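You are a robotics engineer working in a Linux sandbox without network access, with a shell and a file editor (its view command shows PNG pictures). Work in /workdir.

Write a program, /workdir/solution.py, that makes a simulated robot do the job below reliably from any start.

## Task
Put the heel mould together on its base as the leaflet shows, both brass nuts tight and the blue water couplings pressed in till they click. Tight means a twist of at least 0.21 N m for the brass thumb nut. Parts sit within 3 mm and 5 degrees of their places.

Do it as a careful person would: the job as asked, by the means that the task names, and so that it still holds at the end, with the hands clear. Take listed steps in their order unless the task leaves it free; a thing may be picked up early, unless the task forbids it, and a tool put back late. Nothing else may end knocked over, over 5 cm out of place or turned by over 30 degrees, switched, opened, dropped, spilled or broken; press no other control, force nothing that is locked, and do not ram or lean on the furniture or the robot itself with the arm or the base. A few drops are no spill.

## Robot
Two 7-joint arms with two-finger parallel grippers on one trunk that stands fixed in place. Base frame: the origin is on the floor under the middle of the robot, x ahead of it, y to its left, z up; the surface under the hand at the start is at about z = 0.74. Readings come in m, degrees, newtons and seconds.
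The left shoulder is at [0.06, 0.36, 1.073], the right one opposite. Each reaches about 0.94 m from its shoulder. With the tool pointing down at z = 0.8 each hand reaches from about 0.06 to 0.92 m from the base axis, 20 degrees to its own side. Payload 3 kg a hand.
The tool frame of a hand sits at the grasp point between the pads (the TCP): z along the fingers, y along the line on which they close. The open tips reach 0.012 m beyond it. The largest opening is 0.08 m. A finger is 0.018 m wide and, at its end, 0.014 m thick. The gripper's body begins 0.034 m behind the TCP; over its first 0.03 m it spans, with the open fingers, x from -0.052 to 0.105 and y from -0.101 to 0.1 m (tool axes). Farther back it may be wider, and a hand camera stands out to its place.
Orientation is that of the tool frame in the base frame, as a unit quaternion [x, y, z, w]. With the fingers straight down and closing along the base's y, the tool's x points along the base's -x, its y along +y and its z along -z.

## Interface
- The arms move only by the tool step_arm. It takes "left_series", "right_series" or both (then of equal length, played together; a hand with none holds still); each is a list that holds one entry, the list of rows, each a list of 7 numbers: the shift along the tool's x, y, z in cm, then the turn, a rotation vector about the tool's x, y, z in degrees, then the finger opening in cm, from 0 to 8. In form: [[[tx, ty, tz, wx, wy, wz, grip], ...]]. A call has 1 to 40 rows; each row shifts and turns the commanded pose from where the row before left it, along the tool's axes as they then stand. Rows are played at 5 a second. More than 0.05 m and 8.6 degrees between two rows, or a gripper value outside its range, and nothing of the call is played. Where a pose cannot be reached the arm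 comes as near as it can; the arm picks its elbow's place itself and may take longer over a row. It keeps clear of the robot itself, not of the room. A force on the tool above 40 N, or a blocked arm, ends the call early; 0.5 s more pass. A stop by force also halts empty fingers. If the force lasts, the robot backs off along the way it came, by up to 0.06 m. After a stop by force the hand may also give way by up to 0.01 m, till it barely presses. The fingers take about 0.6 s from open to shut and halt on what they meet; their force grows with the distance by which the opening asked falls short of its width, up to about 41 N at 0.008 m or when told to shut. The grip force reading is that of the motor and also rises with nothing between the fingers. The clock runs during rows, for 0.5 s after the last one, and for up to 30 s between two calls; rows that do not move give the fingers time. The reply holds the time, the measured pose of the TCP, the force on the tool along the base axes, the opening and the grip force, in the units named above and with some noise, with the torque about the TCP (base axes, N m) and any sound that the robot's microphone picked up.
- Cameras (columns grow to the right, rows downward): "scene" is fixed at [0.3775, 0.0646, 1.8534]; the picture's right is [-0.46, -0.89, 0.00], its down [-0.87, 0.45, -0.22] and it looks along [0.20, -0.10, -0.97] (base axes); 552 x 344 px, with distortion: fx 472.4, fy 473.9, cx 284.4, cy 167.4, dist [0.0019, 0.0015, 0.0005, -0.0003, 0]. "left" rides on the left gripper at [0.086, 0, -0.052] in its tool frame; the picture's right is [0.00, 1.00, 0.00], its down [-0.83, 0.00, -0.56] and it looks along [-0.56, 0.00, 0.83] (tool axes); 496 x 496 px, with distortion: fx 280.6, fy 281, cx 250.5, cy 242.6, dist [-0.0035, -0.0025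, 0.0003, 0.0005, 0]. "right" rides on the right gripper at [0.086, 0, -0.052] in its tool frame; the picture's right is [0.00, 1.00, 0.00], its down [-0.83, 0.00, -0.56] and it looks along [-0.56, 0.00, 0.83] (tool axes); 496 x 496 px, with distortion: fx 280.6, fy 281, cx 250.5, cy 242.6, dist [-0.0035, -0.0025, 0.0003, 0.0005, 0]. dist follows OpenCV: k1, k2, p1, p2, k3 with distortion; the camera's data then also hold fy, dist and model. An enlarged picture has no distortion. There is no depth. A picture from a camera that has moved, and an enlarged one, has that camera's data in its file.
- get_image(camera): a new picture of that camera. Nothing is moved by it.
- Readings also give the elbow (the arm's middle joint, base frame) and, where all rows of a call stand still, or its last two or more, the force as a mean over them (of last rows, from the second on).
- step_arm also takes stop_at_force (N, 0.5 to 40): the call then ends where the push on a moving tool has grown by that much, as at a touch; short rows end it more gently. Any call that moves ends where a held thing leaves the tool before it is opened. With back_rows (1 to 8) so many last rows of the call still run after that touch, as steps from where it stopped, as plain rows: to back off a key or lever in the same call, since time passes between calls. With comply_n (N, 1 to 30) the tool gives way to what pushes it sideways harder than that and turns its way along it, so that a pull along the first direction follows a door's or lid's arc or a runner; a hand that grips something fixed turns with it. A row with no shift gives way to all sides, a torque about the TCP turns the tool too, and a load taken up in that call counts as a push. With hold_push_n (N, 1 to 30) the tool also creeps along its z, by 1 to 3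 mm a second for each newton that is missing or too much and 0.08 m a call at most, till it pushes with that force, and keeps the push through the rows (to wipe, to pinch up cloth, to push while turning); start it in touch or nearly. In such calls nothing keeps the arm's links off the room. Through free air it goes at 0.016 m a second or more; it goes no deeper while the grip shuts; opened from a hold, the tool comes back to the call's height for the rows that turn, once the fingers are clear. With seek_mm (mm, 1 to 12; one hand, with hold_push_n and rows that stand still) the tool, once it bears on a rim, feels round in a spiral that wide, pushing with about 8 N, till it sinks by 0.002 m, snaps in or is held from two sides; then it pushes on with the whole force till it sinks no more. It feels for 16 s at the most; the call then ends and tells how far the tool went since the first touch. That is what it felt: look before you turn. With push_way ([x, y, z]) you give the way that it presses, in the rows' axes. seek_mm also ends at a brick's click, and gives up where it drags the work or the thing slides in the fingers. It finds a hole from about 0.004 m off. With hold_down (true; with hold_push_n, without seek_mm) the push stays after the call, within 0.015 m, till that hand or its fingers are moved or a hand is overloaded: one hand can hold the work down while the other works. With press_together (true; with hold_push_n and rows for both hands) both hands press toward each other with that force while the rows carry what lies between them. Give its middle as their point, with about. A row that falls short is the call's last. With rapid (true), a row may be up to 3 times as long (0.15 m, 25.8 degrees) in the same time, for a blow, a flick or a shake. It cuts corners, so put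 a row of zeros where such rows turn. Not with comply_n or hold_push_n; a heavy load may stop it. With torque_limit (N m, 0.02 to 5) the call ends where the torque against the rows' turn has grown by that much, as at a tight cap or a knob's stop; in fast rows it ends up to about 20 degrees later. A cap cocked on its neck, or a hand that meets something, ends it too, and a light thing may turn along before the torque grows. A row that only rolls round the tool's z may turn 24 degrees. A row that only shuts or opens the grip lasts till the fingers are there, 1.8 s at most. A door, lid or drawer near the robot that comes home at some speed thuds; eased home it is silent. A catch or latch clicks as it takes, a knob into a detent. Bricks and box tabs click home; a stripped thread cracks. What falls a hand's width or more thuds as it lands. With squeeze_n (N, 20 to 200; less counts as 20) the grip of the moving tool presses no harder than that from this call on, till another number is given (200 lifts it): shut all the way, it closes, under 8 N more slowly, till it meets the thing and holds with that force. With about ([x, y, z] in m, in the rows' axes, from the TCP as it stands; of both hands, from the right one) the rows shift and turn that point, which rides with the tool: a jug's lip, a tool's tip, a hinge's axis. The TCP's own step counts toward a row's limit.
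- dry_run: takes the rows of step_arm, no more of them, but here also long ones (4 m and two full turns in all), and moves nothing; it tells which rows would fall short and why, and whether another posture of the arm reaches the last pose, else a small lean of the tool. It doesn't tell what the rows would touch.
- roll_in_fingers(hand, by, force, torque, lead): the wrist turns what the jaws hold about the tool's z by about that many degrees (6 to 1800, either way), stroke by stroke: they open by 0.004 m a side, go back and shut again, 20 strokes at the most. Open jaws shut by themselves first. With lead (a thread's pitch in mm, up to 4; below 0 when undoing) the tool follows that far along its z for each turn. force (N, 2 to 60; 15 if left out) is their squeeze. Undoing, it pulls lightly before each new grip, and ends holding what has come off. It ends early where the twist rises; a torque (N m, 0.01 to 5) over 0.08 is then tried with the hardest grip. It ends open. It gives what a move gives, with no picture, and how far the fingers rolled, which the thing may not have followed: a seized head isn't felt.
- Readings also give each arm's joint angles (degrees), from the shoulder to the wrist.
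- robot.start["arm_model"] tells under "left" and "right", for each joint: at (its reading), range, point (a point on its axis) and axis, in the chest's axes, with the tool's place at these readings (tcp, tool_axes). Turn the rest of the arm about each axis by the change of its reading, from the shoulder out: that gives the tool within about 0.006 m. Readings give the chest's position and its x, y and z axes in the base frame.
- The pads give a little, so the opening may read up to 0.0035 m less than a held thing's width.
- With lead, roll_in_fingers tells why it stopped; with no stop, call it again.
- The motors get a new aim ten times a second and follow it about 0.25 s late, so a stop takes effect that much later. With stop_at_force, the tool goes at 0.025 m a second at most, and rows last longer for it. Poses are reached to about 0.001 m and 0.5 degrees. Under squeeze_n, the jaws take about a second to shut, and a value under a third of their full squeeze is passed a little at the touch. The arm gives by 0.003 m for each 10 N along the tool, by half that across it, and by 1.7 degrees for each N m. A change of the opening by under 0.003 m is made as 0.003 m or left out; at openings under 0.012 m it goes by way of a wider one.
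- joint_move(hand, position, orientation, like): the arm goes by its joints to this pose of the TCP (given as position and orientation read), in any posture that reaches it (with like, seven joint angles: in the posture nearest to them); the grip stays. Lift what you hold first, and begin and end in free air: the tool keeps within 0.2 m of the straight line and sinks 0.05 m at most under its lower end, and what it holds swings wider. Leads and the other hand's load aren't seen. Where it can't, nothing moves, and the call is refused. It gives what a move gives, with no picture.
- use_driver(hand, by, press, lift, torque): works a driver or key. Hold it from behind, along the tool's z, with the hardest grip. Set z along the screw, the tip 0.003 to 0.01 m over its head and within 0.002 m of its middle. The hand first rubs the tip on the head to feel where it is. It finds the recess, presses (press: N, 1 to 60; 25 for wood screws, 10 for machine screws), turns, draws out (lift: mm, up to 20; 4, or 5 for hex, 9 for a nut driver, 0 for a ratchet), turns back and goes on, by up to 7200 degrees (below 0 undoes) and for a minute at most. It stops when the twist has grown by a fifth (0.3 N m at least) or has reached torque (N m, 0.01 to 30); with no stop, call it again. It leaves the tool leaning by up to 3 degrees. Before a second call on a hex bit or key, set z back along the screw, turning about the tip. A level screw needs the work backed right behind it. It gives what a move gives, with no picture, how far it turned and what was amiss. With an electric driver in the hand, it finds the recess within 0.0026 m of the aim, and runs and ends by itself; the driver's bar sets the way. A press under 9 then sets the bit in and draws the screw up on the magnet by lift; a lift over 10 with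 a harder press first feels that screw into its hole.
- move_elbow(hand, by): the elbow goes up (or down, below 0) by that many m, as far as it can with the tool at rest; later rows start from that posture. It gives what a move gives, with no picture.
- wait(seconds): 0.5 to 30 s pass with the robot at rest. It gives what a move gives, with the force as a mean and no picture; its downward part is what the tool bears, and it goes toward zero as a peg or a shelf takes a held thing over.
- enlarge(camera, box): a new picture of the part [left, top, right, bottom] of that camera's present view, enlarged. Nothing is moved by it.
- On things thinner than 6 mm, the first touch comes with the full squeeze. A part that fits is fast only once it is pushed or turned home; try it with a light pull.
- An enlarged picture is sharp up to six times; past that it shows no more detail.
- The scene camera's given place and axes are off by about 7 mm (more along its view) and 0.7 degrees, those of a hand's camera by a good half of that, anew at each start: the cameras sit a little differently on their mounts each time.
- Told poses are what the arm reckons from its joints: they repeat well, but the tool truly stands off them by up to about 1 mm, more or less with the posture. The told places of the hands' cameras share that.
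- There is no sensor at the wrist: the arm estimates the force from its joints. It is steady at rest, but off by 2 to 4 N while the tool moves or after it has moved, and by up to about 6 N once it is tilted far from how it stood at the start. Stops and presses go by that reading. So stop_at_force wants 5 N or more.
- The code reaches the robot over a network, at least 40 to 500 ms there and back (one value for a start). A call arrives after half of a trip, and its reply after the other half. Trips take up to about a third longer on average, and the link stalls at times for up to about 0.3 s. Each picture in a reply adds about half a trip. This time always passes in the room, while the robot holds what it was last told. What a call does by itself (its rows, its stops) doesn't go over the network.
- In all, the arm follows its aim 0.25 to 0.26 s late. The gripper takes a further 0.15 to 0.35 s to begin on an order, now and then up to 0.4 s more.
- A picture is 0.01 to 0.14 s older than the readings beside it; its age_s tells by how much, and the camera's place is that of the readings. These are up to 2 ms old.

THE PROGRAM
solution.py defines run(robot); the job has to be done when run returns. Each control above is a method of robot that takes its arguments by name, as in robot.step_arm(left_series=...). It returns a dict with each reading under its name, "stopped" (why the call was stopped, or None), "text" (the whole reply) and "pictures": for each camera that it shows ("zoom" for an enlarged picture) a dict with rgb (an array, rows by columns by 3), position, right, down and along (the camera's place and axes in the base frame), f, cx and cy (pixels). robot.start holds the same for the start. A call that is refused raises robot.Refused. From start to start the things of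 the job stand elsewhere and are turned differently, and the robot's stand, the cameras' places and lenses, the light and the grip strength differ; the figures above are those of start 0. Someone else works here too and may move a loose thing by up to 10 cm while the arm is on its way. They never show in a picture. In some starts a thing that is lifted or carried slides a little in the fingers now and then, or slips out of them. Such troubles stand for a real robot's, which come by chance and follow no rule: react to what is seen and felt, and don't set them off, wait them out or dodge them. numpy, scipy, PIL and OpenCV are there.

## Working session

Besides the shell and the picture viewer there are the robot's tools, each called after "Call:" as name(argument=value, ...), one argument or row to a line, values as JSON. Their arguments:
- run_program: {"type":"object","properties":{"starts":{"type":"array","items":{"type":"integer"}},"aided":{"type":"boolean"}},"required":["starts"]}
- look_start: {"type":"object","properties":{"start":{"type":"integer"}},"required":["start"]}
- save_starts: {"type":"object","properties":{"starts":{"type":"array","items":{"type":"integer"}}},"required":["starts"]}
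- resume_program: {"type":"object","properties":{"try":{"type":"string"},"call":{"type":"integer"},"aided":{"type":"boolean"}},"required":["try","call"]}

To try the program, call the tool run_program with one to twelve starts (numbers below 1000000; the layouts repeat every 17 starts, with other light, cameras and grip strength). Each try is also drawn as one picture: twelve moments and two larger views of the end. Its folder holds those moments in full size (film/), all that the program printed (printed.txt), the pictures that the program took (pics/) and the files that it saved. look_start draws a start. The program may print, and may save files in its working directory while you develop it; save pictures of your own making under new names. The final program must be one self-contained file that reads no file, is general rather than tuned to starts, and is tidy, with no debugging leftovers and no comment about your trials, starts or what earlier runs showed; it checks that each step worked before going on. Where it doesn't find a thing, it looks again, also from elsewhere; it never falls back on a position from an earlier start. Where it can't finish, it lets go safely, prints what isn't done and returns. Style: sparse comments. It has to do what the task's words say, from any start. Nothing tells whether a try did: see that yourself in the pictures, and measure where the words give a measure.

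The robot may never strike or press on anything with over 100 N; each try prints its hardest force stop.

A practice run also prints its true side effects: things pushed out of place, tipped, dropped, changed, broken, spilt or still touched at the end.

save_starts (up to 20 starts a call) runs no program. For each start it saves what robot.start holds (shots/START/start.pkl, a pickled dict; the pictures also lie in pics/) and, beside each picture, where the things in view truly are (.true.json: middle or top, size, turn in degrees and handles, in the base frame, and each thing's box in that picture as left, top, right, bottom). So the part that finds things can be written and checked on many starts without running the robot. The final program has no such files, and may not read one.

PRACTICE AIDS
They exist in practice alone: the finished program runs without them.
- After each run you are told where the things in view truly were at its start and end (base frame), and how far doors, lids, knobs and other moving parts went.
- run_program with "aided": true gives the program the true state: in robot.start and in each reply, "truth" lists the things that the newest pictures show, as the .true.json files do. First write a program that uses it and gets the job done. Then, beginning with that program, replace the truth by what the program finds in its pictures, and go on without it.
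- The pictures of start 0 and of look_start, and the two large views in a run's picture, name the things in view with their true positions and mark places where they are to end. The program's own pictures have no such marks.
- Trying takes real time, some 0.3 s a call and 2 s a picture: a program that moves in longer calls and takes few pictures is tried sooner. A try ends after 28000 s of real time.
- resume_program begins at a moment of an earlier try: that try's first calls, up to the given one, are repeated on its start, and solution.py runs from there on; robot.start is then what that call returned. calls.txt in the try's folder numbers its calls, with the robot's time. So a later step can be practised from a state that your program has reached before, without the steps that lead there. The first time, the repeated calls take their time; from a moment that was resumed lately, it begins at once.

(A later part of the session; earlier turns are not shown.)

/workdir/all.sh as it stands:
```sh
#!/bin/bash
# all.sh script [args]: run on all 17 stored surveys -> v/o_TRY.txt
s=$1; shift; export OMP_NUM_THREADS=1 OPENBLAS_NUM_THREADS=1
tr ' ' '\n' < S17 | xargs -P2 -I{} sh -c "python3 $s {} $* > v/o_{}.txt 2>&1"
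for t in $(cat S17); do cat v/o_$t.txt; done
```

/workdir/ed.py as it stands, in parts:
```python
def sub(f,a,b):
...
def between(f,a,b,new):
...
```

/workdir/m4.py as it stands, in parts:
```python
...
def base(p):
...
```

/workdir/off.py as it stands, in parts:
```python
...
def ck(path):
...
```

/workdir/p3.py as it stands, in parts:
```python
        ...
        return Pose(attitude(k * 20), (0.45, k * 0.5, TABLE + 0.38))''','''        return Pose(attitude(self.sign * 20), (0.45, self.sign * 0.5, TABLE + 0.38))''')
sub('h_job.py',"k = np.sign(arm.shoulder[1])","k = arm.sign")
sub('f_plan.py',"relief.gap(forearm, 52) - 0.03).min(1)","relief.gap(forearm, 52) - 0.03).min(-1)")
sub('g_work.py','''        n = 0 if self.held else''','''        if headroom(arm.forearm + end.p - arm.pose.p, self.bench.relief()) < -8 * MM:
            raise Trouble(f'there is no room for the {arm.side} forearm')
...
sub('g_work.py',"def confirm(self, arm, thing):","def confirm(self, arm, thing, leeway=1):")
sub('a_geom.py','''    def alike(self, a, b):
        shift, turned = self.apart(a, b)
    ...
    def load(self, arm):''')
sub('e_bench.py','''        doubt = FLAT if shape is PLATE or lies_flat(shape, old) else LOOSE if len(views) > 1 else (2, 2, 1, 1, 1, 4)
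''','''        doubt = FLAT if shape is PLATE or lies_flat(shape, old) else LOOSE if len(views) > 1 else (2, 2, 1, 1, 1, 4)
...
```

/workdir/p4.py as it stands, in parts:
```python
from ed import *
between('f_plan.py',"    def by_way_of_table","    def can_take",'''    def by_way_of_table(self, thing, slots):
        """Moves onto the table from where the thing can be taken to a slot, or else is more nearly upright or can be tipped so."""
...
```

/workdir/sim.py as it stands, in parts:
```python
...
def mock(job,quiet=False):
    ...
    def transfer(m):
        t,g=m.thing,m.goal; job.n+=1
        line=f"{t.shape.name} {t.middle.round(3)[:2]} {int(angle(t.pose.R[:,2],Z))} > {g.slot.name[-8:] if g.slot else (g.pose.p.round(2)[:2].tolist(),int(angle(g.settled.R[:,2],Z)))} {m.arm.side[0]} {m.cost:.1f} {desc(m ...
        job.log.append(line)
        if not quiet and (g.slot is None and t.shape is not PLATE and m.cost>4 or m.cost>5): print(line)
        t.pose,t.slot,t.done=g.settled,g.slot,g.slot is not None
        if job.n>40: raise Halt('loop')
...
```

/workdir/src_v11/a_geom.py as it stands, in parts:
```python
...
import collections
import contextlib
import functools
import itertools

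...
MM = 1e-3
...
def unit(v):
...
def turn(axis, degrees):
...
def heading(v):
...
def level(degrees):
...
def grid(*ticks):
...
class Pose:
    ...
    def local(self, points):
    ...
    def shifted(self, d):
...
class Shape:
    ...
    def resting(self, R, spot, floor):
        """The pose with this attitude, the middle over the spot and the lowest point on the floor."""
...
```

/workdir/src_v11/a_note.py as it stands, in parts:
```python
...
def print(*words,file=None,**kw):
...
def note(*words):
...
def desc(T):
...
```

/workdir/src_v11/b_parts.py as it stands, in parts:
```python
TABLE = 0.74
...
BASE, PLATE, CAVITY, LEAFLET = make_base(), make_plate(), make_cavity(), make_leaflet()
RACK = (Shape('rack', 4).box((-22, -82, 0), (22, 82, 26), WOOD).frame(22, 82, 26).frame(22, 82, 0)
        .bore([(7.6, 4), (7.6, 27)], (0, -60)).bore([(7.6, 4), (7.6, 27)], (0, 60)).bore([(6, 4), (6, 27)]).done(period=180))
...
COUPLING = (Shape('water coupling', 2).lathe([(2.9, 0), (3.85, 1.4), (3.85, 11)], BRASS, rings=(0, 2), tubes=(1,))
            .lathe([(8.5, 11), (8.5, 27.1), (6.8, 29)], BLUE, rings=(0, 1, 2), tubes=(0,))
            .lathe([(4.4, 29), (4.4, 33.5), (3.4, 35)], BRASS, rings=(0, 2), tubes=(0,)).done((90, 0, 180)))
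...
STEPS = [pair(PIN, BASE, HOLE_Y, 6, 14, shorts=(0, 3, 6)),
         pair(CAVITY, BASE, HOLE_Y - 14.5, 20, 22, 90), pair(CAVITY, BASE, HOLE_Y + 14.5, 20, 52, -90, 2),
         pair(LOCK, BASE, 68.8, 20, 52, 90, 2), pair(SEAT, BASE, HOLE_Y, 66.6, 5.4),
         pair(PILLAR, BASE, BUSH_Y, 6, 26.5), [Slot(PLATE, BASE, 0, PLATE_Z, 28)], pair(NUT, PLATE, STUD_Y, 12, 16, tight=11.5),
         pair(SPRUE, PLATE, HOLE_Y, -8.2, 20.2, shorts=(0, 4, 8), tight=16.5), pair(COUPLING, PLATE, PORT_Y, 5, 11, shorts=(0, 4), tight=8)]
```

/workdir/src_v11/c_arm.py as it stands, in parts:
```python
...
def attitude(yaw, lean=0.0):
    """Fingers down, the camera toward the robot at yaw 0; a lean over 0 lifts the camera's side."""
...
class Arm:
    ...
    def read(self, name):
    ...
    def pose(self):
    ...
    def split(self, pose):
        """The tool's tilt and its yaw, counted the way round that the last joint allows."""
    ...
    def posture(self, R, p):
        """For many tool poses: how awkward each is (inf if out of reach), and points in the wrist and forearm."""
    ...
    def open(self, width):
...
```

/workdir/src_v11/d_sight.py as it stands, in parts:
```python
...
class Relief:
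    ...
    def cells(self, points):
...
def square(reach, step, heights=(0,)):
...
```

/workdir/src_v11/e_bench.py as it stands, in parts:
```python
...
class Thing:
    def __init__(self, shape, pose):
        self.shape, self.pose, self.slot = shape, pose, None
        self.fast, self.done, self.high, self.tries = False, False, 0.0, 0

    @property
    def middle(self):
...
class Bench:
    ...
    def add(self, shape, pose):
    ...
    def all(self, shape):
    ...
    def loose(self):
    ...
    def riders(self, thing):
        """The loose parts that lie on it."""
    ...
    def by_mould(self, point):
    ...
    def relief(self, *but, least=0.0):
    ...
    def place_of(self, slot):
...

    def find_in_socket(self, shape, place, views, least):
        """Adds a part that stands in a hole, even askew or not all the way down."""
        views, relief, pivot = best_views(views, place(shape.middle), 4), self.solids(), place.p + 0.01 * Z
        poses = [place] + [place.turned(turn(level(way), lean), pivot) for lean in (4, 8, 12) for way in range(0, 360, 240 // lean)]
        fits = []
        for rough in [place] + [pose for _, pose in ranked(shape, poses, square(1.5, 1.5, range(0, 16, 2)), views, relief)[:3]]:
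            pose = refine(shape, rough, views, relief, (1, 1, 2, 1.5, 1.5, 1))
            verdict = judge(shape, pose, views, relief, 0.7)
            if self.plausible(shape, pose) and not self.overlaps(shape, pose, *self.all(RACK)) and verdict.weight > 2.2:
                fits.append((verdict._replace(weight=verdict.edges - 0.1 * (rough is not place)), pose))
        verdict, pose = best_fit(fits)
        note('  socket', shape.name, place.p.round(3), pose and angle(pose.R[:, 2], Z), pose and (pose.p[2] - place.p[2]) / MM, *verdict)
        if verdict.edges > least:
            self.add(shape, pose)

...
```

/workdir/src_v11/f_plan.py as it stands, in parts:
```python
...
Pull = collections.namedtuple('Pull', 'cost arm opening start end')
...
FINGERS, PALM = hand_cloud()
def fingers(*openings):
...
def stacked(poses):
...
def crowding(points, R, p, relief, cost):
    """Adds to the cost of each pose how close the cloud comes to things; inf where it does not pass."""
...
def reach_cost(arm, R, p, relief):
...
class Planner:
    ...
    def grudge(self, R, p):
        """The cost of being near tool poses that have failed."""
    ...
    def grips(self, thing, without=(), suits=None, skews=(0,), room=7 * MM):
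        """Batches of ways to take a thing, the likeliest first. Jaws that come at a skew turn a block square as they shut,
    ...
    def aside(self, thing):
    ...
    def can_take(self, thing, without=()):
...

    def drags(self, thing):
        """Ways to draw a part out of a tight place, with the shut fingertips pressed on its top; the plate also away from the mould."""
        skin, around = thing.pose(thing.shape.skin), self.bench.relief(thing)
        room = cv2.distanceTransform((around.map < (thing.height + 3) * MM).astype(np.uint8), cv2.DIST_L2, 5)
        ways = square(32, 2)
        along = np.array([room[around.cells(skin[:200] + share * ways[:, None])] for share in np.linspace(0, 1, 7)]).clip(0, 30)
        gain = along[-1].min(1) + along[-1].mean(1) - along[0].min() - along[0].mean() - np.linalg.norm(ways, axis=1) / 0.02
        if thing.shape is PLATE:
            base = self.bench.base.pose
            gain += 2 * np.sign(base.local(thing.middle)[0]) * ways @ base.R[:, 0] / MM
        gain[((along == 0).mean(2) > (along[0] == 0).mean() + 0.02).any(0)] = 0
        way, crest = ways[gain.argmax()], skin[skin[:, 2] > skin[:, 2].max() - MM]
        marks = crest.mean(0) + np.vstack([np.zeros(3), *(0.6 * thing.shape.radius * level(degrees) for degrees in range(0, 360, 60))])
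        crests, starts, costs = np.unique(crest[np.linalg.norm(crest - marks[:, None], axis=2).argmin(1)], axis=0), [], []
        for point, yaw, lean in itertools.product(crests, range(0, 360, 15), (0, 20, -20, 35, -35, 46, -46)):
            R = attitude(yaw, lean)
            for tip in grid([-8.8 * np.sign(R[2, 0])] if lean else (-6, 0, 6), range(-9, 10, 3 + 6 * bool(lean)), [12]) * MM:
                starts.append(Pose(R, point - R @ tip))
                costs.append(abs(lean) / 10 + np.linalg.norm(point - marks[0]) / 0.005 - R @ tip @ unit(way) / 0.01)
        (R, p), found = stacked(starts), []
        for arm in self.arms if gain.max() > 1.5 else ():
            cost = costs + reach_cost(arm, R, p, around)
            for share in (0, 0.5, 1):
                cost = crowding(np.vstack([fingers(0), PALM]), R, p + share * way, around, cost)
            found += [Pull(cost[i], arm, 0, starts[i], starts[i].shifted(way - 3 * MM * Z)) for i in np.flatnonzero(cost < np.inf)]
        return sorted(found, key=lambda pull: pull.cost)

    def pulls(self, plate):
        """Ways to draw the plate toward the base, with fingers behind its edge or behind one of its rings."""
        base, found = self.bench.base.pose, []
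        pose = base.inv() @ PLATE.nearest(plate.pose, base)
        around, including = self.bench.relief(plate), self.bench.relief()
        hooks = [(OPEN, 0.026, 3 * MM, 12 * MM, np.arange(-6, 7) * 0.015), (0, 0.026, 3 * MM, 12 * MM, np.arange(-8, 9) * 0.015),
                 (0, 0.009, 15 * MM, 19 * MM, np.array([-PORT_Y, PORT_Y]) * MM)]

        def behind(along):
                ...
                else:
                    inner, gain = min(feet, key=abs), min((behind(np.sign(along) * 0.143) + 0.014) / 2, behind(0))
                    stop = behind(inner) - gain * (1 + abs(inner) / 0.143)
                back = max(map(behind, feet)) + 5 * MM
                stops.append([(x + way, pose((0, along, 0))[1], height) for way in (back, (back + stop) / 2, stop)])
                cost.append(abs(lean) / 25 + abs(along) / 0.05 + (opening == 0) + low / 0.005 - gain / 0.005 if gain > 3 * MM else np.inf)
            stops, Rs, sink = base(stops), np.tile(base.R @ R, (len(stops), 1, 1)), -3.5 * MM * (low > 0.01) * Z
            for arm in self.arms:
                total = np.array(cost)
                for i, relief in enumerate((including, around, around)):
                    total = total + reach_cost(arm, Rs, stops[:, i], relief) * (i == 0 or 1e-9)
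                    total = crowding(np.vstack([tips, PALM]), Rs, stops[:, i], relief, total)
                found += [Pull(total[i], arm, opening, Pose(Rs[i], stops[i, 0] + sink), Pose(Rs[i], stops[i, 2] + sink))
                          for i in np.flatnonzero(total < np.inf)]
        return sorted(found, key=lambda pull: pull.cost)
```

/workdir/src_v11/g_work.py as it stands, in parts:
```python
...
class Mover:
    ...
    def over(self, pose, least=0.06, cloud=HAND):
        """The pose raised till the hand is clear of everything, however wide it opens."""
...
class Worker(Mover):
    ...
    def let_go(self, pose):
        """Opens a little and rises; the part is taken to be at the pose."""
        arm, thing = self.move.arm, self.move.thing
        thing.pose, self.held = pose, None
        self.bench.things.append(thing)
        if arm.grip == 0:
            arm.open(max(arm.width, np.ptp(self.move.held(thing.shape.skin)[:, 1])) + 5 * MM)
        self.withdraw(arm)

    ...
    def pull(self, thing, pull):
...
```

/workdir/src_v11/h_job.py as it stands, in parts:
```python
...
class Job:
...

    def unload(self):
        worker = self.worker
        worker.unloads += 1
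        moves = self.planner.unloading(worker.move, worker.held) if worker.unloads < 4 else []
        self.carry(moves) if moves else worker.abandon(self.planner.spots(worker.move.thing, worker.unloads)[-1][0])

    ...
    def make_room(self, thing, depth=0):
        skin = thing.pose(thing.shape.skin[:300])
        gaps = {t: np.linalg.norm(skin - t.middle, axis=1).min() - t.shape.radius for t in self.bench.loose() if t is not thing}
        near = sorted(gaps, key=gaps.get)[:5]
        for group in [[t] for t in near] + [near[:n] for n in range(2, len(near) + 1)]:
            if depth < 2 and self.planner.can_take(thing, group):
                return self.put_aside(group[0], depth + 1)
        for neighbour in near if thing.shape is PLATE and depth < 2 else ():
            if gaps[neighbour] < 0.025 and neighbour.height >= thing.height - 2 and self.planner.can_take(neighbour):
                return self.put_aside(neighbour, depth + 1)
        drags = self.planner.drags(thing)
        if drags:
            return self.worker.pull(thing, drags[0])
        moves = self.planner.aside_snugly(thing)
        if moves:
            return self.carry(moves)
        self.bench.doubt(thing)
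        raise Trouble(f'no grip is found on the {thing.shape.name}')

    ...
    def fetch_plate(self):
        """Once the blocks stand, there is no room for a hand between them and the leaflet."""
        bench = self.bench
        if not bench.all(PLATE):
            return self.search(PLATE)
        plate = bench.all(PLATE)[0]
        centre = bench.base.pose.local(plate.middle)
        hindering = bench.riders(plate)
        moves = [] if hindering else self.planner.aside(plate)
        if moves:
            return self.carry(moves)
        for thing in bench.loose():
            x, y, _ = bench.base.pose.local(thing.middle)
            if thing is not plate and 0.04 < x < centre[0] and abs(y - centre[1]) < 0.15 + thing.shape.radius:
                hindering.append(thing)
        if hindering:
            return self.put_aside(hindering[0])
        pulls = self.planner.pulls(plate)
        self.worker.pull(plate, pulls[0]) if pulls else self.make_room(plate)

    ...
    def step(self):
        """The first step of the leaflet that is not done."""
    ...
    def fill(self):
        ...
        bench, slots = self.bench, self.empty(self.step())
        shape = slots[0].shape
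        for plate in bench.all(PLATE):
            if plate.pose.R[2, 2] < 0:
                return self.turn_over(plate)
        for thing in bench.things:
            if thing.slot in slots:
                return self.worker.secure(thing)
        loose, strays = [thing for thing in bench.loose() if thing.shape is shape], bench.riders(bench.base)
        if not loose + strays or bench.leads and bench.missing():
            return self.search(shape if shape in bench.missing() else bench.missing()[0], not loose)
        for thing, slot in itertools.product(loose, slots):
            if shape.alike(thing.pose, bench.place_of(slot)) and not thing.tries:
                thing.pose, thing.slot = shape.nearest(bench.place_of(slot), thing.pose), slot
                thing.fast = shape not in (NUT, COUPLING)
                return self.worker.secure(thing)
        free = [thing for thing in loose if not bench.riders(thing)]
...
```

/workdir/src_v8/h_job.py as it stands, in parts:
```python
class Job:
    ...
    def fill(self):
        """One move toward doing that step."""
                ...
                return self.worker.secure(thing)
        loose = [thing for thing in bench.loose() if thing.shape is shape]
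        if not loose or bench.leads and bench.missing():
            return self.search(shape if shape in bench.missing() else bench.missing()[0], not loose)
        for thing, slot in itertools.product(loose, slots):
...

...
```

```bash
cd /workdir && head -20 src/a_geom.py && cat > /tmp/e.py <<'E'
from ed import *
sub('a_geom.py','import contextlib\n','import contextlib\nimport copy\n')
sub('e_bench.py','''    def find_in_socket(''','''    def foreseen(self, thing):
        """The table when the last of a kind of part is due: the mould built that far, and no other part left loose."""
        later, last = copy.copy(self), max(i for i, step in enumerate(STEPS) if step[0].shape is thing.shape)
        later.things = [t for t in self.things if t is thing or t.shape in (BASE, LEAFLET, RACK)]
        for slot in itertools.chain(*STEPS[:last + 1]):
            later.add(slot.shape, later.place_of(slot))
        return later

    def find_in_socket(''')
E
PYTHONPATH=. python3 /tmp/e.py
cat > t41.py <<'E'
exec(open('off.py').read())
job=ck(sys.argv[1]+'/ck_0.0.pkl'); W=job.bench; out=[]
for t in W.loose():
    if W.by_mould(t.middle) and t.shape is not PLATE:
        P=Planner(W.foreseen(t),job.arms); t0=time.time()
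        best=next((g.cost.min() for g in P.grips(t) if len(g.cost)),np.inf)
        out.append(f"{t.shape.name} {(W.base.pose.local(t.middle)[:2]/MM).round()} {best:.1f} {P.can_take(t)} {time.time()-t0:.1f}s")
print('L',int(sys.argv[1].split('start')[1])%17,W.base.pose.p[:2].round(2),'; '.join(out))
E
./all.sh t41.py
```

```text
"""Assembles the two-cavity heel mould. Parts are found by fitting edge models to the hand cameras' pictures."""
import collections
import contextlib
import functools
import itertools

import cv2
import numpy as np
from scipy.optimize import least_squares
from scipy.spatial import ConvexHull
from scipy.spatial.transform import Rotation

MM = 1e-3
X, Y, Z = np.eye(3)
MAT, GREY, DARK, BRASS, COPPER, BLUE, WOOD = range(7)


def unit(v):
    v = np.asarray(v, float)
    return v / np.maximum(np.linalg.norm(v, axis=-1, keepdims=True), 1e-12)
L 0 [0.63 0.01] locking block [66. 80.] 3.0 True 1.8s; locking block [  66. -198.] 0.0 True 0.9s; sprue bush [-90. 101.] 0.4 True 0.4s; core pin [ 82. -66.] 0.0 True 0.4s
L 1 [0.69 0.11] cavity block [ 90. 199.] 0.0 True 1.8s; locking block [-77. -85.] 0.0 True 1.7s; sprue bush [66. 87.] 1.1 True 0.4s; water coupling [  74. -128.] 9.0 True 0.6s; water coupling [ 94. -64.] 1.1 True 0.3s
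L 2 [0.73 0.11] locking block [ 86. 193.] 0.0 True 1.7s; core pin [ 70. -27.] 1.1 True 0.4s; core pin [-66.  56.] 0.0 True 0.4s
L 3 [0.69 0.  ] locking block [ 64. -71.] 0.0 True 1.9s; thumb nut [  22. -181.] 2.7 True 0.4s; core pin [-77. -65.] 0.0 True 0.4s
L 4 [0.68 0.05] locking block [-79.  61.] 0.0 True 1.7s; thumb nut [ 67. 182.] 0.0 True 0.4s; sprue bush [ 53. -61.] 2.7 True 0.4s; water coupling [ -92. -115.] 1.2 True 0.4s; water coupling [ 71. 123.] 3.6 True 0.4s; core pin [  14. -197.] 0.0 True 0.4s
L 5 [ 0.63 -0.14] locking block [  66. -147.] 0.3 True 1.8s; sprue bush [ -72. -193.] 0.6 True 0.4s; core pin [-87.  48.] 0.4 True 0.4s
L 6 [0.69 0.  ] cavity block [-79. 175.] 0.1 True 1.8s; cavity block [  39. -184.] 0.3 True 0.7s; seat core [ -71. -198.] 0.3 True 0.4s; locking block [55. -9.] 0.2 True 1.6s; sprue bush [-85. -70.] 0.4 True 0.4s; water coupling [ -61. -125.] 8.5 True 0.5s
L 7 [ 0.63 -0.15] cavity block [ -99. -158.] 0.7 True 1.8s; sprue bush [59. 47.] 2.7 True 0.4s; sprue bush [  77. -137.] 2.0 True 0.3s
L 8 [ 0.64 -0.04] core pin [ 80. -32.] 0.0 True 0.3s; core pin [  68. -132.] 0.4 True 0.4s; sprue bush [-2. 33.] inf False 0.5s
L 9 [ 0.64 -0.04] locking block [ 59. 115.] 0.0 True 1.7s; locking block [-80. -47.] 0.3 True 0.9s; sprue bush [-58. 143.] 3.4 True 0.4s
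L 10 [ 0.63 -0.04] thumb nut [-79. 181.] 0.5 True 0.4s; sprue bush [-95. 114.] 0.3 True 0.4s; water coupling [ 71. -20.] 2.4 True 0.4s; core pin [64. 80.] 0.0 True 0.3s
L 11 [ 0.63 -0.04] cavity block [  80. -199.] 0.0 True 1.7s; water coupling [ 58. 142.] 8.3 True 0.5s; core pin [ 68. -33.] 0.0 True 0.4s
L 12 [ 0.64 -0.04] cavity block [-95. 188.] 0.4 True 1.7s; cavity block [ 22. 192.] 0.0 True 0.7s; cavity block [ -79. -199.] 0.5 True 0.7s; thumb nut [ 63. -88.] 2.7 True 0.4s; sprue bush [-53.  77.] 2.6 True 0.4s
L 13 [0.63 0.05] cavity block [ 21. 191.] 0.3 True 1.7s; thumb nut [-93. -28.] 0.2 True 0.3s
L 14 [0.64 0.05] cavity block [ 41. 183.] 0.0 True 1.7s; locking block [-82. -54.] 0.0 True 1.7s; sprue bush [-95.  90.] 0.5 True 0.4s; water coupling [  66. -114.] 3.6 True 0.4s; core pin [-85. 131.] 0.6 True 0.3s
L 15 [ 0.63 -0.04] cavity block [ 48. 197.] 1.4 True 1.7s; thumb nut [ 62. 122.] 2.7 True 0.5s; sprue bush [-59.  80.] 2.1 True 0.4s; core pin [ 73. -20.] 0.0 True 0.3s
L 16 [0.68 0.06] water coupling [61. 48.] inf False 0.5s
```

```bash
cd /workdir && cat > /tmp/e.py <<'E'
from ed import *
sub('e_bench.py','''        self.fast, self.done, self.high, self.tries = False, False, 0.0, 0
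''','''        self.fast, self.done, self.high, self.tries, self.hemmed = False, False, 0.0, 0, None
''')
sub('f_plan.py','''    def drags(self, thing):''','''    def hemmed_in(self, thing):
        """Whether the mould, as it grows, would leave no good grip on a part."""
        if thing.hemmed is None:
            batches = Planner(self.bench.foreseen(thing), self.arms).grips(thing)
            thing.hemmed = self.bench.by_mould(thing.middle) and not any((grips.cost < 6).any() for grips in batches)
            note('  hemmed', thing.shape.name, thing.middle.round(3)) if thing.hemmed else 0
        return thing.hemmed

    def drags(self, thing):''')
sub('g_work.py','''        thing.pose, self.held = pose, None
        self.bench.things.append(thing)''','''        thing.pose, thing.hemmed, self.held = pose, False, None
        self.bench.things.append(thing)''')
sub('h_job.py','''        loose, strays = [thing for thing in bench.loose() if thing.shape is shape], bench.riders(bench.base)
''','''        loose = [thing for thing in bench.loose() if thing.shape is shape]
        strays = bench.riders(bench.base) or [thing for thing in bench.loose() if self.planner.hemmed_in(thing)]
''')
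E
PYTHONPATH=. python3 /tmp/e.py
cat > t40.py <<'E'
exec(open('off.py').read())
job=ck('024_start69/ck_0.0.pkl'); W=job.bench
c=W.all(COUPLING)[0]; L=W.foreseen(c); W.things=L.things; P=job.planner
for t in W.things:
    if t is not c and t.shape not in (BASE,LEAFLET,RACK): t.slot=STEPS[0][0]
print(W.base.pose.p, heading(W.base.pose.R[:,0]))
for yaw in (0,180):
    R=turn(Z,heading(W.base.pose.R[:,1])+yaw)@turn(Y,90)
    c.pose=COUPLING.resting(R,np.array([.746,.096,0]),TABLE)
    print('local',W.base.pose.local(c.middle)); t=time.time(); print('can',P.can_take(c),time.time()-t)
    t=time.time(); D=P.drags(c); print(len(D),time.time()-t)
    seen=set()
    for d in D:
        k=(d.arm.side,desc(d.start)[:17])
        if k not in seen and len(seen)<14:
            seen.add(k); cost=[float(d.arm.posture(*stacked([q]))[0][0].round(2)) for q in (d.start,d.end,job.worker.over(d.end))]; d.arm.posture(*stacked([d.end]))
            print(round(d.cost,1),d.arm.side,desc(d.start),((d.end.p-d.start.p)/MM).round(),cost,np.round(np.ravel(d.arm.dbg),3))
E
python3 t40.py
```

```text
[0.68544454 0.10556824 0.74      ] 0.08325205407389434
local [ 0.0605415  -0.00965621  0.008585  ]
can False 0.3287770748138428
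1 0.2979590892791748
4.4 left yaw 0 lean 20 z 31.4 [24.  0. -3.] [1.45, inf, inf] [   0.738   90.648 -101.942]
local [ 0.0605415  -0.00965621  0.008585  ]
can False 0.22205781936645508
0 0.30091381072998047
```

```bash
cd /workdir && cat > /tmp/e.py <<'E'
from ed import *
between('f_plan.py','    def drags(self, thing):','    def pulls(self, plate):','''    def ways_out(self, thing, around):
        """Shifts that give a part more room, the best of each direction and length, with that gain. The plate is also
        better off away from the mould, and another part along it, on the side of the nearer arm."""
        skin, base, ways = thing.pose(thing.shape.skin[:200]), self.bench.base.pose, square(32, 2)
        room = cv2.distanceTransform((around.map < (thing.height + 3) * MM).astype(np.uint8), cv2.DIST_L2, 5)
        along = np.array([room[around.cells(skin + share * ways[:, None])] for share in np.linspace(0, 1, 7)]).clip(0, 30)
        lengths = np.linalg.norm(ways, axis=1)
        gain = along[-1].min(1) + along[-1].mean(1) - along[0].min() - along[0].mean() - lengths / 0.02
        if thing.shape is PLATE:
            gain += 2 * np.sign(base.local(thing.middle)[0]) * ways @ base.R[:, 0] / MM
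        elif self.bench.by_mould(thing.middle) and thing.height < 2:
            gain += np.sign(thing.middle[1]) * ways @ base.R[:, 1] / 0.006
        gain[((along == 0).mean(2) > (along[0] == 0).mean() + 0.02).any(0)] = 0
        kinds = np.round(np.arctan2(ways[:, 1], ways[:, 0]) * 4 / np.pi) % 8 + 8 * (lengths > 0.016)
        return [(gain[i], ways[i]) for i in ((gain * (kinds == kind)).argmax() for kind in range(16)) if gain[i] > 1.5]

    def drags(self, thing):
        """Ways to draw a part out of a tight place, with the shut fingertips pressed on its top."""
        skin, around, cloud = thing.pose(thing.shape.skin), self.bench.relief(thing), np.vstack([fingers(0), PALM])
        crest, starts, found = skin[skin[:, 2] > skin[:, 2].max() - MM], [], []
        marks = crest.mean(0) + np.vstack([np.zeros(3), *(0.6 * thing.shape.radius * level(degrees) for degrees in range(0, 360, 60))])
        crests = np.unique(crest[np.linalg.norm(crest - marks[:, None], axis=2).argmin(1)], axis=0)
        for point, yaw, lean in itertools.product(crests, range(0, 360, 15), (0, *(k * lean for lean in (12, 20, 35, 46) for k in (1, -1)))):
            R = attitude(yaw, lean)
            for tip in grid([-8.8 * np.sign(R[2, 0])] if lean else (-6, 0, 6), range(-9, 10, 3 + 6 * bool(lean)), [12]) * MM:
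                starts.append((R, point - R @ tip, R @ tip, abs(lean) / 10 + np.linalg.norm(point - marks[0]) / 0.005))
        R, p, tips, costs = map(np.array, zip(*starts))
        for arm in self.arms:
            first = crowding(cloud, R, p, around, costs + reach_cost(arm, R, p, around) + self.grudge(R, p))
            for gain, way in self.ways_out(thing, around):
                cost = first + reach_cost(arm, R, p + way, around) - tips @ unit(way) / 0.01 - gain / 2
                for share in (0.5, 1):
                    cost = crowding(cloud, R, p + share * way, around, cost)
                found += [Pull(cost[i], arm, 0, Pose(R[i], p[i]), Pose(R[i], p[i] + way - 3 * MM * Z)) for i in np.flatnonzero(cost < np.inf)]
        return sorted(found, key=lambda pull: pull.cost)

''')
sub('f_plan.py','''                total = np.array(cost)
''','''                total = cost + self.grudge(Rs, stops[:, 0])
''')
sub('h_job.py','''    def unload(self):''','''    def drag(self, thing, pulls):
        try:
            self.worker.pull(thing, pulls[0])
        except Trouble as trouble:
            self.planner.failed.append((pulls[0].start, 0.5 if isinstance(trouble, Mishap) else 3))
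            raise

    def unload(self):''')
sub('h_job.py','return self.worker.pull(thing, drags[0])','return self.drag(thing, drags)')
sub('h_job.py','self.worker.pull(plate, pulls[0]) if pulls','self.drag(plate, pulls) if pulls')
E
PYTHONPATH=. python3 /tmp/e.py; grep -n "def between" -A8 ed.py; python3 t40.py
cat > t42.py <<'E'
exec(open('off.py').read())
job=ck(sys.argv[1]+'/ck_0.0.pkl'); W=job.bench
c=W.all(COUPLING)[0]; L=W.foreseen(c); W.things=L.things; P=job.planner; B=W.base.pose
for t in W.things:
    if t is not c and t.shape not in (BASE,LEAFLET,RACK): t.slot=STEPS[0][0]
rng=np.random.default_rng(1); out=[]
for y in (-.11,-.04,.04,.11):
  for x in (.058,.07):
    R=turn(Z,90+rng.uniform(-1,1)*(10 if x<.06 else 180))@turn(Y,90)
    c.pose=COUPLING.resting(R,B((x,y,0)),TABLE); n=0
    while not P.aside(c) and n<8:
        D=P.drags(c)
        if not D: n=-n-1; break
        c.pose=c.pose.shifted((D[0].end.p-D[0].start.p)*(1,1,0)); n+=1
    out.append(n)
print('L',int(sys.argv[1].split('start')[1])%17,B.p[:2].round(2),out)
E
export OMP_NUM_THREADS=1; (for t in 024_start69 025_start68 024_start58; do python3 t42.py $t; done) & (for t in 024_start70 025_start37 025_start39; do python3 t42.py $t; done); wait
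```

```text
3:def between(f,a,b,new):
4-    f='/workdir/src/'+f; s=open(f).read(); assert s.count(a)==1,(f,a); i=s.index(a); j=s.index(b,i+1) if b else len(s); open(f,'w').write(s[:i]+new+s[j:])
[0.68544454 0.10556824 0.74      ] 0.08325205407389434
local [ 0.0605415  -0.00965621  0.008585  ]
can False 0.3395073413848877
0 0.5207710266113281
local [ 0.0605415  -0.00965621  0.008585  ]
can False 0.2326352596282959
0 0.5158791542053223
L 1 [0.69 0.11] [-1, 1, -1, -1, 0, 0, 0, 0]
L 2 [0.73 0.11] [-1, -1, -1, -1, -1, 1, -1, 0]
L 0 [0.63 0.01] [0, 0, -1, 0, 0, 0, 0, 0]
L 3 [0.69 0.  ] [1, 0, -1, -1, -1, 0, 1, 0]
L 7 [ 0.63 -0.15] [0, 0, 0, 0, 0, 0, 0, 0]
L 5 [ 0.63 -0.14] [0, 0, 0, 0, 0, 0, 0, 0]
```

```bash
cd /workdir && sed -i 's/t.pose,t.slot,t.done=g.settled,g.slot,g.slot is not None/t.pose,t.slot,t.done,t.hemmed=g.settled,g.slot,g.slot is not None,False/' sim.py && ./all.sh sim.py | cut -c1-190
```

```text
--- L 0
Traceback (most recent call last):
  File "/workdir/sim.py", line 28, in <module>
    try: job.assemble(); print('OK',job.n,f'{time.time()-t:.0f}s plate',[l[12:60] for l in job.log if l.startswith('cover')][0])
         ~~~~~~~~~~~~^^
  File "/workdir/src/h_job.py", line 262, in assemble
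    self.persist(self.plate_is_near, self.fetch_plate, 25)
    ~~~~~~~~~~~~^^^^^^^^^^^^^^^^^^^^^^^^^^^^^^^^^^^^^^^^^^
  File "/workdir/src/h_job.py", line 130, in persist
    self.unload() if self.worker.held else step()
                                           ~~~~^^
  File "/workdir/src/h_job.py", line 216, in fetch_plate
    pulls = self.planner.pulls(plate)
  File "/workdir/src/f_plan.py", line 364, in pulls
    total = cost + self.grudge(Rs, stops[:, 0])
            ~~~~~^~~~~~~~~~~~~~~~~~~~~~~~~~~~~~
TypeError: can only concatenate list (not "int") to list
--- L 1
Traceback (most recent call last):
  File "/workdir/sim.py", line 28, in <module>
    try: job.assemble(); print('OK',job.n,f'{time.time()-t:.0f}s plate',[l[12:60] for l in job.log if l.startswith('cover')][0])
         ~~~~~~~~~~~~^^
  File "/workdir/src/h_job.py", line 262, in assemble
    self.persist(self.plate_is_near, self.fetch_plate, 25)
    ~~~~~~~~~~~~^^^^^^^^^^^^^^^^^^^^^^^^^^^^^^^^^^^^^^^^^^
  File "/workdir/src/h_job.py", line 130, in persist
    self.unload() if self.worker.held else step()
                                           ~~~~^^
  File "/workdir/src/h_job.py", line 216, in fetch_plate
    pulls = self.planner.pulls(plate)
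  File "/workdir/src/f_plan.py", line 364, in pulls
    total = cost + self.grudge(Rs, stops[:, 0])
            ~~~~~^~~~~~~~~~~~~~~~~~~~~~~~~~~~~~
TypeError: can only concatenate list (not "int") to list
--- L 2
Traceback (most recent call last):
  File "/workdir/sim.py", line 28, in <module>
    try: job.assemble(); print('OK',job.n,f'{time.time()-t:.0f}s plate',[l[12:60] for l in job.log if l.startswith('cover')][0])
         ~~~~~~~~~~~~^^
  File "/workdir/src/h_job.py", line 262, in assemble
    self.persist(self.plate_is_near, self.fetch_plate, 25)
    ~~~~~~~~~~~~^^^^^^^^^^^^^^^^^^^^^^^^^^^^^^^^^^^^^^^^^^
  File "/workdir/src/h_job.py", line 130, in persist
    self.unload() if self.worker.held else step()
                                           ~~~~^^
  File "/workdir/src/h_job.py", line 216, in fetch_plate
    pulls = self.planner.pulls(plate)
  File "/workdir/src/f_plan.py", line 364, in pulls
    total = cost + self.grudge(Rs, stops[:, 0])
            ~~~~~^~~~~~~~~~~~~~~~~~~~~~~~~~~~~~
TypeError: can only concatenate list (not "int") to list
--- L 3
Traceback (most recent call last):
  File "/workdir/sim.py", line 28, in <module>
    try: job.assemble(); print('OK',job.n,f'{time.time()-t:.0f}s plate',[l[12:60] for l in job.log if l.startswith('cover')][0])
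         ~~~~~~~~~~~~^^
  File "/workdir/src/h_job.py", line 262, in assemble
    self.persist(self.plate_is_near, self.fetch_plate, 25)
    ~~~~~~~~~~~~^^^^^^^^^^^^^^^^^^^^^^^^^^^^^^^^^^^^^^^^^^
  File "/workdir/src/h_job.py", line 130, in persist
    self.unload() if self.worker.held else step()
                                           ~~~~^^
  File "/workdir/src/h_job.py", line 216, in fetch_plate
    pulls = self.planner.pulls(plate)
  File "/workdir/src/f_plan.py", line 364, in pulls
    total = cost + self.grudge(Rs, stops[:, 0])
            ~~~~~^~~~~~~~~~~~~~~~~~~~~~~~~~~~~~
TypeError: can only concatenate list (not "int") to list
--- L 4
Traceback (most recent call last):
  File "/workdir/sim.py", line 28, in <module>
    try: job.assemble(); print('OK',job.n,f'{time.time()-t:.0f}s plate',[l[12:60] for l in job.log if l.startswith('cover')][0])
         ~~~~~~~~~~~~^^
  File "/workdir/src/h_job.py", line 262, in assemble
    self.persist(self.plate_is_near, self.fetch_plate, 25)
    ~~~~~~~~~~~~^^^^^^^^^^^^^^^^^^^^^^^^^^^^^^^^^^^^^^^^^^
  File "/workdir/src/h_job.py", line 130, in persist
    self.unload() if self.worker.held else step()
                                           ~~~~^^
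  File "/workdir/src/h_job.py", line 216, in fetch_plate
    pulls = self.planner.pulls(plate)
  File "/workdir/src/f_plan.py", line 364, in pulls
    total = cost + self.grudge(Rs, stops[:, 0])
            ~~~~~^~~~~~~~~~~~~~~~~~~~~~~~~~~~~~
TypeError: can only concatenate list (not "int") to list
--- L 5
Traceback (most recent call last):
  File "/workdir/sim.py", line 28, in <module>
    try: job.assemble(); print('OK',job.n,f'{time.time()-t:.0f}s plate',[l[12:60] for l in job.log if l.startswith('cover')][0])
         ~~~~~~~~~~~~^^
  File "/workdir/src/h_job.py", line 262, in assemble
    self.persist(self.plate_is_near, self.fetch_plate, 25)
    ~~~~~~~~~~~~^^^^^^^^^^^^^^^^^^^^^^^^^^^^^^^^^^^^^^^^^^
  File "/workdir/src/h_job.py", line 130, in persist
    self.unload() if self.worker.held else step()
                                           ~~~~^^
  File "/workdir/src/h_job.py", line 216, in fetch_plate
    pulls = self.planner.pulls(plate)
  File "/workdir/src/f_plan.py", line 364, in pulls
    total = cost + self.grudge(Rs, stops[:, 0])
            ~~~~~^~~~~~~~~~~~~~~~~~~~~~~~~~~~~~
TypeError: can only concatenate list (not "int") to list
--- L 6
cover plate [ 0.801 -0.054] 0 > ([0.4, -0.12], 0) r 7.6 yaw 89 lean -8 z 19.8 op59 > yaw 134 lean -8 z 19.8 1s
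  hemmed water coupling [ 0.625 -0.121  0.748]
water coupling [ 0.625 -0.121] 89 > ([0.4, 0.18], 89) r 8.8 yaw -7 lean 0 z 17.4 op40 > yaw 8 lean -0 z 17.4 6s
water coupling [0.394 0.168] 89 > t -64 mm l 6.3 yaw -112 lean 35 z 16.3 op24 > yaw -120 lean -55 z 119.7 0s
OK 21 17s plate [ 0.801 -0.054] 0 > ([0.4, -0.12], 0) r 7.6 yaw 
--- L 7
Traceback (most recent call last):
  File "/workdir/sim.py", line 28, in <module>
    try: job.assemble(); print('OK',job.n,f'{time.time()-t:.0f}s plate',[l[12:60] for l in job.log if l.startswith('cover')][0])
         ~~~~~~~~~~~~^^
  File "/workdir/src/h_job.py", line 262, in assemble
    self.persist(self.plate_is_near, self.fetch_plate, 25)
    ~~~~~~~~~~~~^^^^^^^^^^^^^^^^^^^^^^^^^^^^^^^^^^^^^^^^^^
  File "/workdir/src/h_job.py", line 130, in persist
    self.unload() if self.worker.held else step()
                                           ~~~~^^
  File "/workdir/src/h_job.py", line 216, in fetch_plate
    pulls = self.planner.pulls(plate)
  File "/workdir/src/f_plan.py", line 364, in pulls
    total = cost + self.grudge(Rs, stops[:, 0])
            ~~~~~^~~~~~~~~~~~~~~~~~~~~~~~~~~~~~
TypeError: can only concatenate list (not "int") to list
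--- L 8
Traceback (most recent call last):
  File "/workdir/sim.py", line 28, in <module>
    try: job.assemble(); print('OK',job.n,f'{time.time()-t:.0f}s plate',[l[12:60] for l in job.log if l.startswith('cover')][0])
         ~~~~~~~~~~~~^^
  File "/workdir/src/h_job.py", line 262, in assemble
    self.persist(self.plate_is_near, self.fetch_plate, 25)
    ~~~~~~~~~~~~^^^^^^^^^^^^^^^^^^^^^^^^^^^^^^^^^^^^^^^^^^
  File "/workdir/src/h_job.py", line 130, in persist
    self.unload() if self.worker.held else step()
                                           ~~~~^^
  File "/workdir/src/h_job.py", line 216, in fetch_plate
    pulls = self.planner.pulls(plate)
  File "/workdir/src/f_plan.py", line 364, in pulls
    total = cost + self.grudge(Rs, stops[:, 0])
            ~~~~~^~~~~~~~~~~~~~~~~~~~~~~~~~~~~~
TypeError: can only concatenate list (not "int") to list
--- L 9
Traceback (most recent call last):
  File "/workdir/sim.py", line 28, in <module>
    try: job.assemble(); print('OK',job.n,f'{time.time()-t:.0f}s plate',[l[12:60] for l in job.log if l.startswith('cover')][0])
         ~~~~~~~~~~~~^^
  File "/workdir/src/h_job.py", line 262, in assemble
    self.persist(self.plate_is_near, self.fetch_plate, 25)
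    ~~~~~~~~~~~~^^^^^^^^^^^^^^^^^^^^^^^^^^^^^^^^^^^^^^^^^^
  File "/workdir/src/h_job.py", line 130, in persist
    self.unload() if self.worker.held else step()
                                           ~~~~^^
  File "/workdir/src/h_job.py", line 216, in fetch_plate
    pulls = self.planner.pulls(plate)
  File "/workdir/src/f_plan.py", line 364, in pulls
    total = cost + self.grudge(Rs, stops[:, 0])
            ~~~~~^~~~~~~~~~~~~~~~~~~~~~~~~~~~~~
TypeError: can only concatenate list (not "int") to list
--- L 10
Traceback (most recent call last):
  File "/workdir/sim.py", line 28, in <module>
    try: job.assemble(); print('OK',job.n,f'{time.time()-t:.0f}s plate',[l[12:60] for l in job.log if l.startswith('cover')][0])
         ~~~~~~~~~~~~^^
  File "/workdir/src/h_job.py", line 262, in assemble
    self.persist(self.plate_is_near, self.fetch_plate, 25)
    ~~~~~~~~~~~~^^^^^^^^^^^^^^^^^^^^^^^^^^^^^^^^^^^^^^^^^^
  File "/workdir/src/h_job.py", line 130, in persist
    self.unload() if self.worker.held else step()
                                           ~~~~^^
  File "/workdir/src/h_job.py", line 216, in fetch_plate
    pulls = self.planner.pulls(plate)
  File "/workdir/src/f_plan.py", line 364, in pulls
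    total = cost + self.grudge(Rs, stops[:, 0])
            ~~~~~^~~~~~~~~~~~~~~~~~~~~~~~~~~~~~
TypeError: can only concatenate list (not "int") to list
--- L 11
water coupling [0.692 0.098] 90 > ([0.37, 0.01], 90) l 8.2 yaw -166 lean -8 z 15.9 op36 > yaw 149 lean -8 z 15.9 1s
Traceback (most recent call last):
  File "/workdir/sim.py", line 28, in <module>
    try: job.assemble(); print('OK',job.n,f'{time.time()-t:.0f}s plate',[l[12:60] for l in job.log if l.startswith('cover')][0])
         ~~~~~~~~~~~~^^
  File "/workdir/src/h_job.py", line 262, in assemble
    self.persist(self.plate_is_near, self.fetch_plate, 25)
    ~~~~~~~~~~~~^^^^^^^^^^^^^^^^^^^^^^^^^^^^^^^^^^^^^^^^^^
  File "/workdir/src/h_job.py", line 130, in persist
    self.unload() if self.worker.held else step()
                                           ~~~~^^
  File "/workdir/src/h_job.py", line 216, in fetch_plate
    pulls = self.planner.pulls(plate)
  File "/workdir/src/f_plan.py", line 364, in pulls
    total = cost + self.grudge(Rs, stops[:, 0])
            ~~~~~^~~~~~~~~~~~~~~~~~~~~~~~~~~~~~
TypeError: can only concatenate list (not "int") to list
--- L 12
Traceback (most recent call last):
  File "/workdir/sim.py", line 28, in <module>
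    try: job.assemble(); print('OK',job.n,f'{time.time()-t:.0f}s plate',[l[12:60] for l in job.log if l.startswith('cover')][0])
         ~~~~~~~~~~~~^^
  File "/workdir/src/h_job.py", line 262, in assemble
    self.persist(self.plate_is_near, self.fetch_plate, 25)
    ~~~~~~~~~~~~^^^^^^^^^^^^^^^^^^^^^^^^^^^^^^^^^^^^^^^^^^
  File "/workdir/src/h_job.py", line 130, in persist
    self.unload() if self.worker.held else step()
                                           ~~~~^^
  File "/workdir/src/h_job.py", line 216, in fetch_plate
    pulls = self.planner.pulls(plate)
  File "/workdir/src/f_plan.py", line 364, in pulls
    total = cost + self.grudge(Rs, stops[:, 0])
            ~~~~~^~~~~~~~~~~~~~~~~~~~~~~~~~~~~~
TypeError: can only concatenate list (not "int") to list
--- L 13
cover plate [0.739 0.106] 0 > ([0.3, 0.01], 0) l 8.1 yaw -84 lean -8 z 19.8 op59 > yaw 111 lean -8 z 19.8 1s
sprue bush [ 0.522 -0.065] 179 > ([0.46, 0.01], 90) l 9.6 yaw -135 lean 43 z 16.6 op29 > yaw -135 lean -33 z 16.7 7s
sprue bush [0.45 0.  ] 90 > t -32 mm l 5.1 yaw -135 lean 35 z 16.2 op29 > yaw -135 lean -55 z 112.6 0s
water coupling [0.444 0.217] 89 > ([0.45, 0.02], 89) l 5.4 yaw -62 lean 15 z 17.8 op43 > yaw -2 lean 15 z 17.8 4s
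water coupling [ 0.834 -0.268] 89 > ([0.43, 0.0], 90) r 5.5 yaw 57 lean 0 z 18.4 op24 > yaw -3 lean 0 z 18.4 1s
OK 24 29s plate [0.739 0.106] 0 > ([0.3, 0.01], 0) l 8.1 yaw -84
--- L 14
Traceback (most recent call last):
  File "/workdir/sim.py", line 28, in <module>
    try: job.assemble(); print('OK',job.n,f'{time.time()-t:.0f}s plate',[l[12:60] for l in job.log if l.startswith('cover')][0])
         ~~~~~~~~~~~~^^
  File "/workdir/src/h_job.py", line 262, in assemble
    self.persist(self.plate_is_near, self.fetch_plate, 25)
    ~~~~~~~~~~~~^^^^^^^^^^^^^^^^^^^^^^^^^^^^^^^^^^^^^^^^^^
  File "/workdir/src/h_job.py", line 130, in persist
    self.unload() if self.worker.held else step()
                                           ~~~~^^
  File "/workdir/src/h_job.py", line 216, in fetch_plate
    pulls = self.planner.pulls(plate)
  File "/workdir/src/f_plan.py", line 364, in pulls
    total = cost + self.grudge(Rs, stops[:, 0])
            ~~~~~^~~~~~~~~~~~~~~~~~~~~~~~~~~~~~
TypeError: can only concatenate list (not "int") to list
--- L 15
Traceback (most recent call last):
  File "/workdir/sim.py", line 28, in <module>
    try: job.assemble(); print('OK',job.n,f'{time.time()-t:.0f}s plate',[l[12:60] for l in job.log if l.startswith('cover')][0])
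         ~~~~~~~~~~~~^^
  File "/workdir/src/h_job.py", line 262, in assemble
    self.persist(self.plate_is_near, self.fetch_plate, 25)
    ~~~~~~~~~~~~^^^^^^^^^^^^^^^^^^^^^^^^^^^^^^^^^^^^^^^^^^
  File "/workdir/src/h_job.py", line 130, in persist
    self.unload() if self.worker.held else step()
                                           ~~~~^^
  File "/workdir/src/h_job.py", line 216, in fetch_plate
    pulls = self.planner.pulls(plate)
  File "/workdir/src/f_plan.py", line 364, in pulls
    total = cost + self.grudge(Rs, stops[:, 0])
            ~~~~~^~~~~~~~~~~~~~~~~~~~~~~~~~~~~~
TypeError: can only concatenate list (not "int") to list
--- L 16
water coupling [0.745 0.104] 89 > ([0.4, -0.2], 89) l 6.5 yaw -174 lean 0 z 17.4 op40 > yaw -9 lean -0 z 17.4 1s
Traceback (most recent call last):
  File "/workdir/sim.py", line 28, in <module>
    try: job.assemble(); print('OK',job.n,f'{time.time()-t:.0f}s plate',[l[12:60] for l in job.log if l.startswith('cover')][0])
         ~~~~~~~~~~~~^^
  File "/workdir/src/h_job.py", line 262, in assemble
    self.persist(self.plate_is_near, self.fetch_plate, 25)
    ~~~~~~~~~~~~^^^^^^^^^^^^^^^^^^^^^^^^^^^^^^^^^^^^^^^^^^
  File "/workdir/src/h_job.py", line 130, in persist
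    self.unload() if self.worker.held else step()
                                           ~~~~^^
  File "/workdir/src/h_job.py", line 216, in fetch_plate
    pulls = self.planner.pulls(plate)
  File "/workdir/src/f_plan.py", line 364, in pulls
    total = cost + self.grudge(Rs, stops[:, 0])
            ~~~~~^~~~~~~~~~~~~~~~~~~~~~~~~~~~~~
TypeError: can only concatenate list (not "int") to list
```

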